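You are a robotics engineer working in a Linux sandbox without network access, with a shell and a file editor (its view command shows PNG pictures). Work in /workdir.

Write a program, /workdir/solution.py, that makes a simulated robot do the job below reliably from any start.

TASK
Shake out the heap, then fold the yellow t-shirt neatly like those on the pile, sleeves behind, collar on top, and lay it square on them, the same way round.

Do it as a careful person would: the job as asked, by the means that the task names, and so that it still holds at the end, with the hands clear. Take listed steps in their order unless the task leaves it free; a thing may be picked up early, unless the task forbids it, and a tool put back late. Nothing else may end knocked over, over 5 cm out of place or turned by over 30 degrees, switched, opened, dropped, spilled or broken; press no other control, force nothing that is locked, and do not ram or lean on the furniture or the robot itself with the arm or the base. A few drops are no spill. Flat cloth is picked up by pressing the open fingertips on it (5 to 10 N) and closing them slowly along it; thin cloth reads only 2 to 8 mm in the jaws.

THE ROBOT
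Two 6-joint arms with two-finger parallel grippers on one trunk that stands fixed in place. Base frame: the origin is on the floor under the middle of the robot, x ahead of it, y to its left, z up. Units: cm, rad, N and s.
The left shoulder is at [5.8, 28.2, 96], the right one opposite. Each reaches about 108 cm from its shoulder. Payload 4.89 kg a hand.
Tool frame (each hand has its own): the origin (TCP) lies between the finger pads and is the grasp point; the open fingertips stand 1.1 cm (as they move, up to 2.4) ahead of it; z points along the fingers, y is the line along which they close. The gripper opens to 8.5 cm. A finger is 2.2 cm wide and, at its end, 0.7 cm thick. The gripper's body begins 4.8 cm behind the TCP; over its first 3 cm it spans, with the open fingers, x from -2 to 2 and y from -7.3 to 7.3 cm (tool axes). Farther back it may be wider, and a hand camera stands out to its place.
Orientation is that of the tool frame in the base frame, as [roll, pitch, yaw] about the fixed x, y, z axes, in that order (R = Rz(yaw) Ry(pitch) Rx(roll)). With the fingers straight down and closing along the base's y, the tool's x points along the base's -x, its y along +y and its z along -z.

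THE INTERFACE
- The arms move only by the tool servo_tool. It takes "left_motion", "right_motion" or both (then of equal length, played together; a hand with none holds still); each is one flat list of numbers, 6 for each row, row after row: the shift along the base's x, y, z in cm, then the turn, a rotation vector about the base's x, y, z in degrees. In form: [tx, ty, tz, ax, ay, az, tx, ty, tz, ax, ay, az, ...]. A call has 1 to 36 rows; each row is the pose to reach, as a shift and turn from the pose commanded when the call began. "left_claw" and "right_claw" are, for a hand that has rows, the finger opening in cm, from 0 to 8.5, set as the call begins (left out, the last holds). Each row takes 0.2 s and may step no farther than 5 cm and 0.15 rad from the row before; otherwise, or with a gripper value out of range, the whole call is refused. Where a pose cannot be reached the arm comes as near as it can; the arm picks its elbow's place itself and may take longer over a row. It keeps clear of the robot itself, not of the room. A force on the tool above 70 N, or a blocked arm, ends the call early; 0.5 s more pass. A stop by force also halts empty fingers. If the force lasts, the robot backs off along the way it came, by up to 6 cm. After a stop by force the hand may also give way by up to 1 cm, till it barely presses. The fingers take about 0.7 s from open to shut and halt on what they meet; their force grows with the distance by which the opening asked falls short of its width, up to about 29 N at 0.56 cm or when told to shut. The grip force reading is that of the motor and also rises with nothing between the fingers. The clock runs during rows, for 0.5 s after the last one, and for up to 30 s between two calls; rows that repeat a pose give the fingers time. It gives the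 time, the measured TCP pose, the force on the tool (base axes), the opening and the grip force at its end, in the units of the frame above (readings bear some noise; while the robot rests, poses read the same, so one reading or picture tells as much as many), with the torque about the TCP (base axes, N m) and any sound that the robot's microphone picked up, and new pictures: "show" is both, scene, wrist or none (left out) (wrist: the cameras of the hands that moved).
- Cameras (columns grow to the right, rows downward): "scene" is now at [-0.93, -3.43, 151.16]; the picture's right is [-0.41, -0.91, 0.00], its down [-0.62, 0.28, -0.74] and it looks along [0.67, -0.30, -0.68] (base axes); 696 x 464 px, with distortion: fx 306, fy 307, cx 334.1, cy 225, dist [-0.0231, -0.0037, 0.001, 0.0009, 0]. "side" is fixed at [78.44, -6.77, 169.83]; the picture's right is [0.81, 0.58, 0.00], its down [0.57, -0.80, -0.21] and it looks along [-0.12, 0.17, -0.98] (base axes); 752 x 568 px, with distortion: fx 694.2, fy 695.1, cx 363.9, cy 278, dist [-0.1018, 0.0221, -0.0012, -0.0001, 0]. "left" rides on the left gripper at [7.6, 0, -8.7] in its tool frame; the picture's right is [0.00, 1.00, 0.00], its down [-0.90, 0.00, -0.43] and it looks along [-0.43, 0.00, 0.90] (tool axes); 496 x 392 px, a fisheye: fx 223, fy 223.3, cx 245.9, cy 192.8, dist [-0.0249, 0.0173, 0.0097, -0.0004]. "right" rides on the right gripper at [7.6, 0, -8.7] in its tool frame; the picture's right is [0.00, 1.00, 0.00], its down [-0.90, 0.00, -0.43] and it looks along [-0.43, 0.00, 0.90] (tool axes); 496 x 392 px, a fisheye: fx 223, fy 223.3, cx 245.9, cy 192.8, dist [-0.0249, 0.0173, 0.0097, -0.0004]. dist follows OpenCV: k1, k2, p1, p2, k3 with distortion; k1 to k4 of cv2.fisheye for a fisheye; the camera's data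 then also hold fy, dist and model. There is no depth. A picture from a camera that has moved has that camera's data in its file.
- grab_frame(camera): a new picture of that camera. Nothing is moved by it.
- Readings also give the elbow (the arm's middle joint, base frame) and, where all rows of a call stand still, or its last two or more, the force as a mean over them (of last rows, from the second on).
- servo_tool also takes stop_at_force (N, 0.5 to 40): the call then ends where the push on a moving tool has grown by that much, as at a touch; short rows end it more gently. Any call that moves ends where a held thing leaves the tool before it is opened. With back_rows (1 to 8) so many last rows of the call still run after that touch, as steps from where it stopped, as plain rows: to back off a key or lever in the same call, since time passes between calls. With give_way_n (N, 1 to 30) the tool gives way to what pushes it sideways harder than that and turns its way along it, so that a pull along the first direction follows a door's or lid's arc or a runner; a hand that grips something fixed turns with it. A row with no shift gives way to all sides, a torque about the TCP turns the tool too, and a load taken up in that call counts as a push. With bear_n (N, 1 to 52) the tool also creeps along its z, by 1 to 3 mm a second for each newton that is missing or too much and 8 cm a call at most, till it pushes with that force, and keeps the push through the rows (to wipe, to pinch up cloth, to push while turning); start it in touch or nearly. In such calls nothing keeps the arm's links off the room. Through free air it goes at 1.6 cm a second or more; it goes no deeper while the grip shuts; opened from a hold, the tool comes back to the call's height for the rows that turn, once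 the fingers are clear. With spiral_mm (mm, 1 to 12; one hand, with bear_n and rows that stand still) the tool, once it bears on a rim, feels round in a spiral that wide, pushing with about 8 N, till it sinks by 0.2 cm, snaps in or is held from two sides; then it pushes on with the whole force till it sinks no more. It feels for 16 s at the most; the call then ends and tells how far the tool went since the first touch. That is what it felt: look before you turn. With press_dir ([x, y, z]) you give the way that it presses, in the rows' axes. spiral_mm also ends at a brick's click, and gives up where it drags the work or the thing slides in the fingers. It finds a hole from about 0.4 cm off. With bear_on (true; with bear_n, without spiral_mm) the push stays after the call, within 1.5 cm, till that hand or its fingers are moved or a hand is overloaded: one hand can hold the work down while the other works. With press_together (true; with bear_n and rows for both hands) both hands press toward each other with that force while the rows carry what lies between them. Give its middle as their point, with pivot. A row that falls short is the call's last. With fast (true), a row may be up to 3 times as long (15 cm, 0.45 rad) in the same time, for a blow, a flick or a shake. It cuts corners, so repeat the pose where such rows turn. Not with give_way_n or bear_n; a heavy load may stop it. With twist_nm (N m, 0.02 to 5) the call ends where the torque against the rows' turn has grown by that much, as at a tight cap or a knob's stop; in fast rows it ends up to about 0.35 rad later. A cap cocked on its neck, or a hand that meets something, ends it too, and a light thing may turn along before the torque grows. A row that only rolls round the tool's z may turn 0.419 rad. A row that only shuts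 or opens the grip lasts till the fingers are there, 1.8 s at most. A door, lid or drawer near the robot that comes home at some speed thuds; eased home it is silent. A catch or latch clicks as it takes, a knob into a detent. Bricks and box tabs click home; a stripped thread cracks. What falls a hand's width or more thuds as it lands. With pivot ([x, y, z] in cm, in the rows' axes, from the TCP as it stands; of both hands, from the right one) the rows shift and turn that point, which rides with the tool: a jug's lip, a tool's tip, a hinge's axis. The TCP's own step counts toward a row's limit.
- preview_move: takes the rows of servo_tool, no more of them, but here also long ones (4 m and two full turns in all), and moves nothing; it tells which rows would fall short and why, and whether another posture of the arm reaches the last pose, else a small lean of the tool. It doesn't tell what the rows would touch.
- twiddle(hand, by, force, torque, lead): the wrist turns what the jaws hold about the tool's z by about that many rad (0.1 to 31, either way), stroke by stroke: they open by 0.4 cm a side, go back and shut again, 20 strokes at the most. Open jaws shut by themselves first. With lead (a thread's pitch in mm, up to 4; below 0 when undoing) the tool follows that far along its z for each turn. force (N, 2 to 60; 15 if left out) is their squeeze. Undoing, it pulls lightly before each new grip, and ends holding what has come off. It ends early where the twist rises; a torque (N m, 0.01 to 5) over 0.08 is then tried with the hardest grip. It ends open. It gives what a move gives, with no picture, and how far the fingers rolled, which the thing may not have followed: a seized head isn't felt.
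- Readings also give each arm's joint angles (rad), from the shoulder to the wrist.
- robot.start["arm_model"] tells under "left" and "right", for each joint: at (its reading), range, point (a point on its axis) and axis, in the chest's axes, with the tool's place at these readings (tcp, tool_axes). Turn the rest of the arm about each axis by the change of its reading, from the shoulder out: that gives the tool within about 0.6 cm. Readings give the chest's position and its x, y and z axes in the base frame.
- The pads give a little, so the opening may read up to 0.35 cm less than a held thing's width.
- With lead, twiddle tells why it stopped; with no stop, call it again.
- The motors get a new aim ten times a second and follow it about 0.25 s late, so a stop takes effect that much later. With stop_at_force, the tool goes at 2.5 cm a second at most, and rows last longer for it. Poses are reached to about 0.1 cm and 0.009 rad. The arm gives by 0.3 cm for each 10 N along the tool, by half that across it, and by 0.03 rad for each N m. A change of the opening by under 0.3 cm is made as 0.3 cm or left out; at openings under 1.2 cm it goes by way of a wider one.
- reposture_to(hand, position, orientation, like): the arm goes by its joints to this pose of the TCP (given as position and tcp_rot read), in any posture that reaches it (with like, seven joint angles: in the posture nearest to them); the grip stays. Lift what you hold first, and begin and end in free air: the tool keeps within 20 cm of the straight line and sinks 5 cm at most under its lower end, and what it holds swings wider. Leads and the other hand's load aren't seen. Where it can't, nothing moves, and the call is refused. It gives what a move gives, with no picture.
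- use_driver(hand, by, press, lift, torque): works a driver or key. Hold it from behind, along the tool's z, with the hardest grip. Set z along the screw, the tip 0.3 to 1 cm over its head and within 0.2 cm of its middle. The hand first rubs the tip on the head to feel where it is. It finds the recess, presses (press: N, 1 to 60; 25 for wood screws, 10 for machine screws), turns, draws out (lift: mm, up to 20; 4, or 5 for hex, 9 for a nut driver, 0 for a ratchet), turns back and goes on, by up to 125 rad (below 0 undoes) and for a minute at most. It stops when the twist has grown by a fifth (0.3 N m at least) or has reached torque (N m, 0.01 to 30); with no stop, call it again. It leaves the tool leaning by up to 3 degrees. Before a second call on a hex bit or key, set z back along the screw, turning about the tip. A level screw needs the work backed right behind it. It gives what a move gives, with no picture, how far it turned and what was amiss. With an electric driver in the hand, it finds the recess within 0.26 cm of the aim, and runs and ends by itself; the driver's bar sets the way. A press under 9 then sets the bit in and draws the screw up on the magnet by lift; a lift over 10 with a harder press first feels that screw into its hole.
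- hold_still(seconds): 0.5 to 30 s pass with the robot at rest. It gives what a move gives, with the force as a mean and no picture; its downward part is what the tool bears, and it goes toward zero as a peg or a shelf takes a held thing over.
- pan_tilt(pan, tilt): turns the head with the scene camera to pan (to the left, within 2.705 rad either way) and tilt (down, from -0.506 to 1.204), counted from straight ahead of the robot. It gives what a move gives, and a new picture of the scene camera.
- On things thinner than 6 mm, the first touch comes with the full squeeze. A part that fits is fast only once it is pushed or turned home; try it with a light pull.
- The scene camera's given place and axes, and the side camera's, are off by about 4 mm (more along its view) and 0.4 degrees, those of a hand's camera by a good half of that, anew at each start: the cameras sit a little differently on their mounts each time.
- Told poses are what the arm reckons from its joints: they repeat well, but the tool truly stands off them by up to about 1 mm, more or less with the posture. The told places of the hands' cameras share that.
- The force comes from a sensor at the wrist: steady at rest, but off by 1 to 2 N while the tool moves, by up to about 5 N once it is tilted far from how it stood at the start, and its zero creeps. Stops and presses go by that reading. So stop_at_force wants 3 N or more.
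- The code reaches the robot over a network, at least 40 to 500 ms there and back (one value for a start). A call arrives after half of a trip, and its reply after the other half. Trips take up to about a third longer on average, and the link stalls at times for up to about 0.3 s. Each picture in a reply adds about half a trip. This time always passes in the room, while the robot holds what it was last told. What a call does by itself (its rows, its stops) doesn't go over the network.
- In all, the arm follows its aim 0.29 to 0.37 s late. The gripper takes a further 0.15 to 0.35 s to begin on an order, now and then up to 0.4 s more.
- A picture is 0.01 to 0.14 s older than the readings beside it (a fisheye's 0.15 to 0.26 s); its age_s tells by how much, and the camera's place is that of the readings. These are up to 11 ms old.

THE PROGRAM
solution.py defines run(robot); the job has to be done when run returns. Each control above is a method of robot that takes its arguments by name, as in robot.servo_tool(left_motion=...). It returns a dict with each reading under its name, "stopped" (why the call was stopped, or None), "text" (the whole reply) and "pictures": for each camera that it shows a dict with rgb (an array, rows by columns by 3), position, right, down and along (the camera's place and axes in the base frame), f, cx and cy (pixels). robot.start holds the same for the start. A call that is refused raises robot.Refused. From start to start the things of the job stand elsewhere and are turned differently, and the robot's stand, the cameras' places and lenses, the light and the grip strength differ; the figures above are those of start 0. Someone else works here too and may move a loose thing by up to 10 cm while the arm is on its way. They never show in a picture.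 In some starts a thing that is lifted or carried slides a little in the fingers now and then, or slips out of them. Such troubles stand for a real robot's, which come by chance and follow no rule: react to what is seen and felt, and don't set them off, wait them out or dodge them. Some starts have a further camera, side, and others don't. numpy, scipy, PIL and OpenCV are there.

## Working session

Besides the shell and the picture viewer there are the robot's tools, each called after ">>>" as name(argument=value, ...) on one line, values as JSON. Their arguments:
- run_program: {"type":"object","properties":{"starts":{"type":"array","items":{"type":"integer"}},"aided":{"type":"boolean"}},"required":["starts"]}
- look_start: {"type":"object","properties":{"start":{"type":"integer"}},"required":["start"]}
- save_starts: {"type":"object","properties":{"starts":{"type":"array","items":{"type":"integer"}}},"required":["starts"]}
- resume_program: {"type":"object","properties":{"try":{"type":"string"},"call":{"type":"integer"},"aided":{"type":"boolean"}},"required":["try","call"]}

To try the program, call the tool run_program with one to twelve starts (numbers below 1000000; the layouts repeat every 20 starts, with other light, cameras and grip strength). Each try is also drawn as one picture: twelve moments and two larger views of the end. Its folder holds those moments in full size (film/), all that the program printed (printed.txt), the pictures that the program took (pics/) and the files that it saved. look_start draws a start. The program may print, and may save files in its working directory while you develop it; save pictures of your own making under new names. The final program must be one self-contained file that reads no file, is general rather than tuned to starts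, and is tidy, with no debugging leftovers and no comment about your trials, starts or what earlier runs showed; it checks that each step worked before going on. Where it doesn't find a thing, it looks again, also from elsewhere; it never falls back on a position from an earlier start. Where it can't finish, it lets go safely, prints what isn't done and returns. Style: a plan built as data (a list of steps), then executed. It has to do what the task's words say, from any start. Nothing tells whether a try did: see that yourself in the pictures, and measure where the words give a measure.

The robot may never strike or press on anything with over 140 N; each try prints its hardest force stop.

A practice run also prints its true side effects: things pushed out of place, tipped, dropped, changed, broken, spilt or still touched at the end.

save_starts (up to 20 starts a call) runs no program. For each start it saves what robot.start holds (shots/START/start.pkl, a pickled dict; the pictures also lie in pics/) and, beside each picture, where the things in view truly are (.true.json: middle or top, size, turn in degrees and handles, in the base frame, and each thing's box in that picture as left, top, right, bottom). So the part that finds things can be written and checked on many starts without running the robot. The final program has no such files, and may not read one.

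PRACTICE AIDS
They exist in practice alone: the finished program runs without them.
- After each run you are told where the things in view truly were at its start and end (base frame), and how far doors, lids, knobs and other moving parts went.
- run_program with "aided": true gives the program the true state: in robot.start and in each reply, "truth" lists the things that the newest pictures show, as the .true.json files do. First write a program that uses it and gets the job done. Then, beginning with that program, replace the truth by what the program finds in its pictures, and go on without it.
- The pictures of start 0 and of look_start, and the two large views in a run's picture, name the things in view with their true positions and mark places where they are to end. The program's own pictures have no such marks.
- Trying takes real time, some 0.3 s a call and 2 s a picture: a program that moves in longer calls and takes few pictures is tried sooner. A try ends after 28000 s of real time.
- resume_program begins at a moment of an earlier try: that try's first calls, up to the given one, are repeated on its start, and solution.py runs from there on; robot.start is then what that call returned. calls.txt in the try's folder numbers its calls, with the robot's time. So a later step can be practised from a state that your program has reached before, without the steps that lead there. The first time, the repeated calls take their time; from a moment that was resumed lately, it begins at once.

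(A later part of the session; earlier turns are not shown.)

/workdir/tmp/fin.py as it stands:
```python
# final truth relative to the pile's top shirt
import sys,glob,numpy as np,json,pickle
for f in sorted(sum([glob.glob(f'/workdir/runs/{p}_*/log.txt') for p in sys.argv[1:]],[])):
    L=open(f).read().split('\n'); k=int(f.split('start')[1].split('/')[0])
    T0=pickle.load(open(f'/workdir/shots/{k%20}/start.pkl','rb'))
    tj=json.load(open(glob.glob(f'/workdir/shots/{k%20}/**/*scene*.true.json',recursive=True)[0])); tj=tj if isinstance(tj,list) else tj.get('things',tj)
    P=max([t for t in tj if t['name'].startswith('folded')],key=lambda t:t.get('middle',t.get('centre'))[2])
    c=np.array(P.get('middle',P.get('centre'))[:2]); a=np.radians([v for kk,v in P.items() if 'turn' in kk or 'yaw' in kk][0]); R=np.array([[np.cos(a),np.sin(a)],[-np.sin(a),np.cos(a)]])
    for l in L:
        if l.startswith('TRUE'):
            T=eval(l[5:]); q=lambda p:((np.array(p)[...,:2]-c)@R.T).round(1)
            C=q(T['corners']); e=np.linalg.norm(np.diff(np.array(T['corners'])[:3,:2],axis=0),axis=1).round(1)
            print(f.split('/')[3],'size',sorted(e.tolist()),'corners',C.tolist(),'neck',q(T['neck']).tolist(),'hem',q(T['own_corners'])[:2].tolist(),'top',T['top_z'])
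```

>>> run_program(starts=[913,910,916,918,912,906,902,917,915,900,903,914], aided=true)

```text
start 913: the program ran to its end; ended at 356 s after 103 calls; force stops 0; side effects: none; picture: runs/018_start913/film.png
truly, at the start (base frame, cm): yellow t-shirt middle [72.0, 47.0, 77.5], its own corners (two of the hem, then the upper outer ends) [[74.9, 54.4, 74.2], [74.4, 46.5, 74.2], [62.0, 48.4, 74.1], [80.7, 50.5, 74.3]], the middle of its top edge [64.2, 39.7, 74.2], 18% lying open; folded yellow t-shirt middle [42.5, 60.5, 77.9], turned -103.0 degrees; folded yellow t-shirt middle [43.5, 60.3, 75.8], turned -106.0 degrees; shirt board middle [43.1, 60.7, 74.4], turned -104.0 degrees
truly, at the end (base frame, cm): yellow t-shirt middle [70.5, 46.5, 74.7], its own corners (two of the hem, then the upper outer ends) [[98.2, 57.4, 75.6], [91.2, 25.0, 75.1], [58.2, 30.9, 74.7], [59.6, 65.9, 76.7]], the middle of its top edge [57.7, 48.4, 74.2], 79% lying open
CAPPED

start 910: the program ran to its end; ended at 345 s after 106 calls; force stops 0; side effects: none; picture: runs/018_start910/film.png
truly, at the start (base frame, cm): yellow t-shirt middle [80.1, 15.3, 77.5], its own corners (two of the hem, then the upper outer ends) [[81.5, 23.1, 74.2], [82.5, 15.3, 74.2], [70.0, 14.6, 74.1], [88.0, 20.5, 74.3]], the middle of its top edge [74.0, 6.6, 74.2], 18% lying open; folded yellow t-shirt middle [48.8, 23.6, 77.9], turned -89.0 degrees; folded yellow t-shirt middle [49.7, 24.0, 75.8], turned -91.0 degrees; shirt board middle [49.4, 23.9, 74.4], turned -90.0 degrees
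truly, at the end (base frame, cm): yellow t-shirt middle [80.6, 7.3, 76.0], its own corners (two of the hem, then the upper outer ends) [[76.7, 18.6, 74.2], [76.2, 17.1, 74.2], [83.2, 2.1, 78.6], [79.5, 23.0, 76.4]], the middle of its top edge [84.7, 9.8, 75.2], 25% lying open; folded yellow t-shirt middle [48.9, 23.6, 77.9], turned -89.0 degrees; folded yellow t-shirt middle [49.7, 24.0, 75.8], turned -91.0 degrees; shirt board middle [49.4, 23.9, 74.4], turned -90.0 degrees
CAPPED

start 916: the program ran to its end; ended at 340 s after 103 calls; force stops 0; side effects: none; picture: runs/018_start916/film.png
truly, at the start (base frame, cm): yellow t-shirt middle [79.7, 6.8, 77.5], its own corners (two of the hem, then the upper outer ends) [[77.0, 14.3, 74.2], [81.8, 8.0, 74.2], [71.3, 1.2, 74.1], [84.0, 15.2, 74.3]], the middle of its top edge [78.7, -3.9, 74.2], 18% lying open; folded yellow t-shirt middle [48.7, 24.7, 77.9], turned -87.0 degrees; folded yellow t-shirt middle [49.6, 25.3, 75.8], turned -90.0 degrees; shirt board middle [49.2, 25.0, 74.4], turned -88.0 degrees
truly, at the end (base frame, cm): yellow t-shirt middle [47.7, 24.7, 80.3], its own corners (two of the hem, then the upper outer ends) [[59.4, 33.8, 80.1], [60.8, 21.8, 81.4], [50.0, 23.7, 80.0], [50.5, 27.0, 79.7]], the middle of its top edge [59.2, 23.4, 80.9], 28% lying open; folded yellow t-shirt middle [47.8, 24.6, 77.9], turned -89.0 degrees; folded yellow t-shirt middle [49.5, 25.3, 75.8], turned -90.0 degrees; shirt board middle [49.2, 25.0, 74.4], turned -88.0 degrees
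RESULT True

start 918: the program ran to its end; ended at 314 s after 103 calls; force stops 0; side effects: none; picture: runs/018_start918/film.png
truly, at the start (base frame, cm): yellow t-shirt middle [78.5, 21.9, 77.5], its own corners (two of the hem, then the upper outer ends) [[80.5, 29.6, 74.2], [80.9, 21.7, 74.2], [68.4, 22.1, 74.1], [86.7, 26.5, 74.3]], the middle of its top edge [71.7, 13.7, 74.2], 18% lying open; folded yellow t-shirt middle [46.4, 35.6, 77.9], turned -92.0 degrees; folded yellow t-shirt middle [47.3, 35.8, 75.8], turned -95.0 degrees; shirt board middle [46.9, 35.9, 74.4], turned -93.0 degrees
truly, at the end (base frame, cm): yellow t-shirt middle [45.0, 36.1, 80.3], its own corners (two of the hem, then the upper outer ends) [[57.9, 40.4, 80.3], [57.8, 32.4, 80.7], [49.5, 37.1, 79.4], [48.5, 32.7, 81.3]], the middle of its top edge [56.4, 34.0, 81.1], 28% lying open; folded yellow t-shirt middle [45.9, 35.5, 77.9], turned -94.0 degrees; folded yellow t-shirt middle [47.2, 35.8, 75.8], turned -95.0 degrees; shirt board middle [46.9, 35.9, 74.4], turned -93.0 degrees
RESULT True

start 912: the program ran to its end; ended at 264 s after 77 calls; force stops 0; side effects: none; picture: runs/018_start912/film.png
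truly, at the start (base frame, cm): yellow t-shirt middle [82.8, -17.1, 77.5], its own corners (two of the hem, then the upper outer ends) [[84.6, -9.3, 74.2], [85.2, -17.2, 74.2], [72.7, -17.2, 74.1], [90.9, -12.3, 74.3]], the middle of its top edge [76.2, -25.5, 74.2], 18% lying open; folded yellow t-shirt middle [50.8, -2.9, 77.9], turned -87.0 degrees; folded yellow t-shirt middle [51.8, -2.2, 75.8], turned -89.0 degrees; shirt board middle [51.3, -2.6, 74.4], turned -88.0 degrees
truly, at the end (base frame, cm): yellow t-shirt middle [49.4, -2.2, 80.2], its own corners (two of the hem, then the upper outer ends) [[61.6, 4.7, 80.0], [62.5, -4.1, 81.0], [52.1, -1.4, 79.9], [53.4, -4.9, 80.6]], the middle of its top edge [60.9, -2.4, 81.4], 28% lying open; folded yellow t-shirt middle [50.8, -2.9, 77.9], turned -87.0 degrees; folded yellow t-shirt middle [51.8, -2.2, 75.8], turned -89.0 degrees; shirt board middle [51.3, -2.6, 74.4], turned -88.0 degrees
RESULT True

start 906: the program ran to its end; ended at 343 s after 104 calls; force stops 0; side effects: none; picture: runs/018_start906/film.png
truly, at the start (base frame, cm): yellow t-shirt middle [82.2, -8.9, 77.5], its own corners (two of the hem, then the upper outer ends) [[82.2, -0.9, 74.2], [84.6, -8.5, 74.2], [72.4, -11.2, 74.1], [89.1, -2.5, 74.3]], the middle of its top edge [77.6, -18.5, 74.2], 18% lying open; folded yellow t-shirt middle [51.4, 5.1, 77.9], turned -94.0 degrees; folded yellow t-shirt middle [52.3, 5.1, 75.8], turned -96.0 degrees; shirt board middle [52.0, 5.3, 74.4], turned -95.0 degrees
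truly, at the end (base frame, cm): yellow t-shirt middle [56.7, 44.2, 75.2], its own corners (two of the hem, then the upper outer ends) [[73.5, 56.1, 76.2], [71.7, 33.2, 75.6], [41.8, 33.4, 75.3], [44.6, 50.5, 75.6]], the middle of its top edge [39.8, 49.4, 74.2], 55% lying open
CAPPED

start 902: the program ran to its end; ended at 353 s after 111 calls; force stops 0; side effects: none; picture: runs/018_start902/film.png
truly, at the start (base frame, cm): yellow t-shirt middle [73.2, -1.3, 77.5], its own corners (two of the hem, then the upper outer ends) [[75.1, 6.5, 74.2], [75.6, -1.4, 74.2], [63.1, -1.2, 74.1], [81.3, 3.4, 74.3]], the middle of its top edge [66.5, -9.5, 74.2], 18% lying open; folded yellow t-shirt middle [40.3, 12.3, 77.9], turned -90.0 degrees; folded yellow t-shirt middle [41.2, 12.6, 75.8], turned -93.0 degrees; shirt board middle [40.9, 12.5, 74.4], turned -92.0 degrees
truly, at the end (base frame, cm): yellow t-shirt middle [79.8, 43.2, 74.6], its own corners (two of the hem, then the upper outer ends) [[74.3, 13.6, 75.6], [64.9, 41.3, 74.6], [92.8, 64.0, 74.1], [57.7, 46.0, 74.1]], the middle of its top edge [81.8, 61.4, 74.2], 57% lying open
CAPPED

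start 917: the program ran to its end; ended at 346 s after 108 calls; force stops 0; side effects: none; picture: runs/018_start917/film.png
truly, at the start (base frame, cm): yellow t-shirt middle [77.1, 1.3, 77.5], its own corners (two of the hem, then the upper outer ends) [[80.3, 8.7, 74.2], [79.4, 0.8, 74.2], [67.1, 3.1, 74.1], [85.9, 4.5, 74.3]], the middle of its top edge [69.0, -5.6, 74.2], 18% lying open; folded yellow t-shirt middle [39.3, 11.5, 77.9], turned -90.0 degrees; folded yellow t-shirt middle [40.2, 11.9, 75.8], turned -92.0 degrees; shirt board middle [39.9, 11.8, 74.4], turned -91.0 degrees
truly, at the end (base frame, cm): yellow t-shirt middle [38.9, 12.2, 80.1], its own corners (two of the hem, then the upper outer ends) [[51.4, 19.5, 79.7], [51.7, 6.7, 79.7], [41.8, 14.3, 80.7], [43.1, 10.5, 79.5]], the middle of its top edge [50.5, 11.4, 79.8], 28% lying open
CAPPED

start 915: the program ran to its end; ended at 337 s after 102 calls; force stops 0; side effects: none; picture: runs/018_start915/film.png
truly, at the start (base frame, cm): yellow t-shirt middle [73.2, 2.1, 77.5], its own corners (two of the hem, then the upper outer ends) [[74.7, 9.9, 74.2], [75.6, 2.0, 74.2], [63.1, 1.6, 74.1], [81.2, 7.1, 74.3]], the middle of its top edge [66.9, -6.5, 74.2], 18% lying open; folded yellow t-shirt middle [41.5, 23.4, 77.9], turned -98.0 degrees; folded yellow t-shirt middle [42.5, 23.0, 75.8], turned -101.0 degrees; shirt board middle [42.1, 23.6, 74.4], turned -100.0 degrees
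truly, at the end (base frame, cm): yellow t-shirt middle [79.9, 11.5, 74.7], its own corners (two of the hem, then the upper outer ends) [[83.7, 34.3, 75.4], [72.1, 37.3, 74.2], [59.2, 3.6, 74.9], [75.3, -2.4, 74.7]], the middle of its top edge [82.5, -10.2, 74.2], 65% lying open
CAPPED

start 900: the program ran to its end; ended at 347 s after 109 calls; force stops 0; side effects: none; picture: runs/018_start900/film.png
truly, at the start (base frame, cm): yellow t-shirt middle [81.3, -6.7, 77.5], its own corners (two of the hem, then the upper outer ends) [[81.1, 1.3, 74.2], [83.6, -6.2, 74.2], [71.6, -9.4, 74.1], [87.9, 0.0, 74.3]], the middle of its top edge [77.0, -16.5, 74.2], 18% lying open; folded yellow t-shirt middle [48.5, 13.1, 77.9], turned -88.0 degrees; folded yellow t-shirt middle [49.4, 13.7, 75.8], turned -90.0 degrees; shirt board middle [49.0, 13.4, 74.4], turned -89.0 degrees
truly, at the end (base frame, cm): yellow t-shirt middle [62.0, 50.6, 75.2], its own corners (two of the hem, then the upper outer ends) [[69.8, 40.9, 74.2], [68.3, 71.6, 74.6], [38.5, 46.1, 74.9], [62.1, 47.0, 74.9]], the middle of its top edge [64.0, 34.3, 74.2], 50% lying open
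lay it flat, face up: the cloth is not in the fingers
CAPPED

start 903: the program ran to its end; ended at 243 s after 77 calls; force stops 0; side effects: none; picture: runs/018_start903/film.png
truly, at the start (base frame, cm): yellow t-shirt middle [78.9, -8.8, 77.5], its own corners (two of the hem, then the upper outer ends) [[79.7, -0.9, 74.2], [81.2, -8.7, 74.2], [68.8, -10.1, 74.1], [86.4, -3.2, 74.3]], the middle of its top edge [73.3, -17.9, 74.2], 18% lying open; folded yellow t-shirt middle [47.0, 12.0, 77.9], turned -76.0 degrees; folded yellow t-shirt middle [48.0, 13.2, 75.8], turned -78.0 degrees; shirt board middle [47.4, 12.4, 74.4], turned -77.0 degrees
truly, at the end (base frame, cm): yellow t-shirt middle [45.3, 12.2, 80.2], its own corners (two of the hem, then the upper outer ends) [[56.2, 23.5, 79.6], [58.7, 11.4, 80.9], [49.6, 12.4, 79.6], [48.3, 11.2, 79.8]], the middle of its top edge [56.1, 14.9, 79.9], 28% lying open; folded yellow t-shirt middle [46.6, 11.8, 77.9], turned -77.0 degrees; folded yellow t-shirt middle [48.0, 13.2, 75.8], turned -78.0 degrees; shirt board middle [47.4, 12.4, 74.4], turned -77.0 degrees
RESULT True

start 914: the program ran to its end; ended at 380 s after 115 calls; force stops 0; side effects: none; picture: runs/018_start914/film.png
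truly, at the start (base frame, cm): yellow t-shirt middle [77.4, 4.4, 77.5], its own corners (two of the hem, then the upper outer ends) [[75.4, 12.1, 74.2], [79.6, 5.4, 74.2], [68.6, -0.5, 74.1], [82.4, 12.4, 74.3]], the middle of its top edge [75.5, -6.1, 74.2], 18% lying open; folded yellow t-shirt middle [46.2, 19.7, 77.9], turned -92.0 degrees; folded yellow t-shirt middle [47.1, 19.8, 75.8], turned -95.0 degrees; shirt board middle [46.8, 19.9, 74.4], turned -93.0 degrees
truly, at the end (base frame, cm): yellow t-shirt middle [45.3, 19.8, 80.3], its own corners (two of the hem, then the upper outer ends) [[57.9, 26.1, 79.8], [55.8, 17.1, 80.5], [48.8, 21.7, 80.8], [49.5, 18.2, 79.7]], the middle of its top edge [56.9, 18.7, 79.8], 27% lying open; folded yellow t-shirt middle [46.2, 19.7, 77.9], turned -92.0 degrees; folded yellow t-shirt middle [47.1, 19.8, 75.8], turned -95.0 degrees; shirt board middle [46.8, 19.9, 74.4], turned -93.0 degrees
RESULT True
```

```bash
cd /workdir && for d in runs/018_start*; do echo "== $d"; grep -E '^(STEP|RECOVER|LIES|RESULT|CAPPED)' $d/log.txt | awk '{if($1=="STEP") printf "%s ", $2; else {printf "\n   %s\n", substr($0,1,150)}}'; echo; done; python3 tmp/fin.py 018
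```

```text
== runs/018_start900
A B C D E F 
   LIES False beyond [[1.9, 0.8], [0.7, 1.2]] jut [[1.7, 0.7], [0.7, 1.2]]
C 
   RECOVER the cloth is not in the fingers
B 
   CAPPED

== runs/018_start902
A B C B B B C C B 
   CAPPED

== runs/018_start903
A B C D E F 
   LIES True beyond [[1.9, 1.5], [0.5, 0.4]] jut [[1.3, 0.6], [0.5, 0.7]]

   RESULT True

== runs/018_start906
A B C D E F 
   LIES False beyond [[2.6, 1.5], [-0.3, 0.9]] jut [[2.2, 1.2], [0.5, 1.4]]
C B 
   CAPPED

== runs/018_start910
A B C D E F 
   LIES False beyond [[1.8, 1.4], [-0.2, 1.4]] jut [[1.7, 0.6], [0.4, 1.2]]
C A 
   CAPPED

== runs/018_start912
A B C D E F 
   LIES True beyond [[2.1, 1.5], [0.1, 1.1]] jut [[1.5, 1.4], [0.3, 1.4]]

   RESULT True

== runs/018_start913
A B C C C B B B 
   CAPPED

== runs/018_start914
A B B B C D D E F 
   LIES True beyond [[1.4, 1.8], [0.7, 0.7]] jut [[1.2, 1.4], [0.9, 0.9]]

   RESULT True

== runs/018_start915
A B B C C C B D 
   CAPPED

== runs/018_start916
A B B B C D E F 
   LIES True beyond [[1.7, 1.4], [1.1, 0.8]] jut [[1.3, 0.8], [0.9, 0.8]]

   RESULT True

== runs/018_start917
A B B B C D E F 
   LIES False beyond [[2.0, 0.9], [0.5, 0.7]] jut [[1.5, 0.8], [0.9, 0.6]]

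   CAPPED

== runs/018_start918
A B B B C D E F 
   LIES True beyond [[1.5, 1.4], [0.3, 0.2]] jut [[1.2, 0.8], [0.7, 0.5]]

   RESULT True

018_start900 size [19.6, 22.8] corners [[-9.9, -11.3], [9.7, -11.9], [9.4, 10.9], [-11.9, 10.4]] neck [-0.1, 11.2] hem [[-5.9, 10.9], [5.0, 9.6]] top 82.4
018_start903 size [18.3, 23.8] corners [[-9.8, -11.3], [8.5, -12.2], [7.2, 11.5], [-12.4, 10.4]] neck [-0.6, 9.5] hem [[-8.9, 11.7], [3.4, 11.2]] top 83.2
018_start906 size [20.0, 23.1] corners [[9.1, -11.2], [10.2, 8.7], [-12.8, 10.7], [-10.0, -10.5]] neck [-0.5, 10.8] hem [[-8.2, 12.2], [2.0, 12.4]] top 82.7
018_start910 size [19.1, 23.8] corners [[-10.3, -11.0], [8.8, -11.9], [8.0, 12.0], [-11.8, 10.7]] neck [-0.6, 10.0] hem [[-5.3, 12.2], [4.0, 12.1]] top 82.6
018_start912 size [19.1, 19.5] corners [[-9.5, -11.7], [9.5, -11.5], [10.6, 8.0], [-12.6, 9.7]] neck [0.2, 10.1] hem [[-6.8, 11.3], [2.0, 11.6]] top 83.1
018_start914 size [18.0, 21.7] corners [[-8.7, -11.1], [9.2, -12.0], [11.1, 9.6], [-11.7, 10.4]] neck [0.6, 10.7] hem [[-6.8, 11.5], [2.3, 9.7]] top 82.8
018_start916 size [19.5, 20.9] corners [[-9.6, -11.2], [9.9, -11.8], [10.9, 9.0], [-12.0, 10.2]] neck [1.8, 10.4] hem [[-8.5, 11.2], [3.5, 11.9]] top 82.9
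018_start917 size [18.4, 22.9] corners [[-10.0, -10.4], [8.4, -10.9], [10.0, 11.9], [-12.3, 10.8]] neck [0.1, 11.2] hem [[-8.0, 12.1], [4.8, 12.4]] top 82.8
018_start918 size [19.1, 20.5] corners [[-10.0, -11.6], [9.1, -11.9], [10.1, 8.6], [-11.8, 10.1]] neck [1.3, 10.0] hem [[-5.2, 11.3], [2.8, 11.5]] top 82.9
```

```bash
cd /workdir && cat tmp/rows.py; ls runs/018_start913
```

```text
# python3 tmp/rows.py out.png run_prefix start... : one row of look pictures per start
import sys,glob,cv2,numpy as np
out,pre=sys.argv[1:3]; W=int(sys.argv[3]); rows=[]
for k in sys.argv[4:]:
    fs=sorted(glob.glob(f'/workdir/runs/{pre}_start{k}/[0-9][0-9]_look.png')); ims=[]
    for f in fs:
        im=cv2.imread(f)
        if 'look' in f:
            t=im[:40,:150].copy(); im=im[52:-52,52:-52].copy(); im[:18,:150]=t[:18]; im[18:40,:24]=t[18:40,:24]
        ims.append(cv2.resize(im,(W,W),interpolation=cv2.INTER_AREA))
    rows.append(ims)
n=max(map(len,rows)); n=min(n,1800//W)
R=[]
for r in rows:
    for i in range(0,len(r),n): q=r[i:i+n]; R.append(np.hstack(q+[np.zeros((W,W,3),np.uint8)]*(n-len(q))))
cv2.imwrite(out,np.vstack(R))
01_look.pkl
01_look.png
02_look.pkl
02_look.png
03_look.pkl
03_look.png
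04_look.pkl
04_look.png
05_look.pkl
05_look.png
06_look.pkl
06_look.png
07_look.pkl
07_look.png
08_look.pkl
08_look.png
09_look.pkl
09_look.png
calls.txt
core.py
film
film.png
log.txt
pics
printed.txt
solution.py
```

```bash
cd /workdir && python3 tmp/rows.py tmp/o.png 018 180 902 913 915 900 906 910 && python3 - <<'E'
import cv2,glob,numpy as np
ims=[]
for d in sorted(glob.glob('runs/018_start*')):
    fs=sorted(glob.glob(d+'/*_pile.png'))
    if len(fs)>=3:
        a=[cv2.imread(f) for f in fs[:3]]
        ims.append(np.hstack([x[40:-40,40:-40] for x in a]))
H=ims[0].shape
while len(ims)%2: ims.append(np.zeros(H,np.uint8))
cv2.imwrite('tmp/p.png',np.vstack([np.hstack(ims[i:i+2]) for i in range(0,len(ims),2)]))
print([d[-3:] for d in sorted(glob.glob('runs/018_start*')) if len(glob.glob(d+'/*_pile.png'))>=3])
E
```

```text
['900', '903', '906', '910', '912', '914', '916', '917', '918']
```

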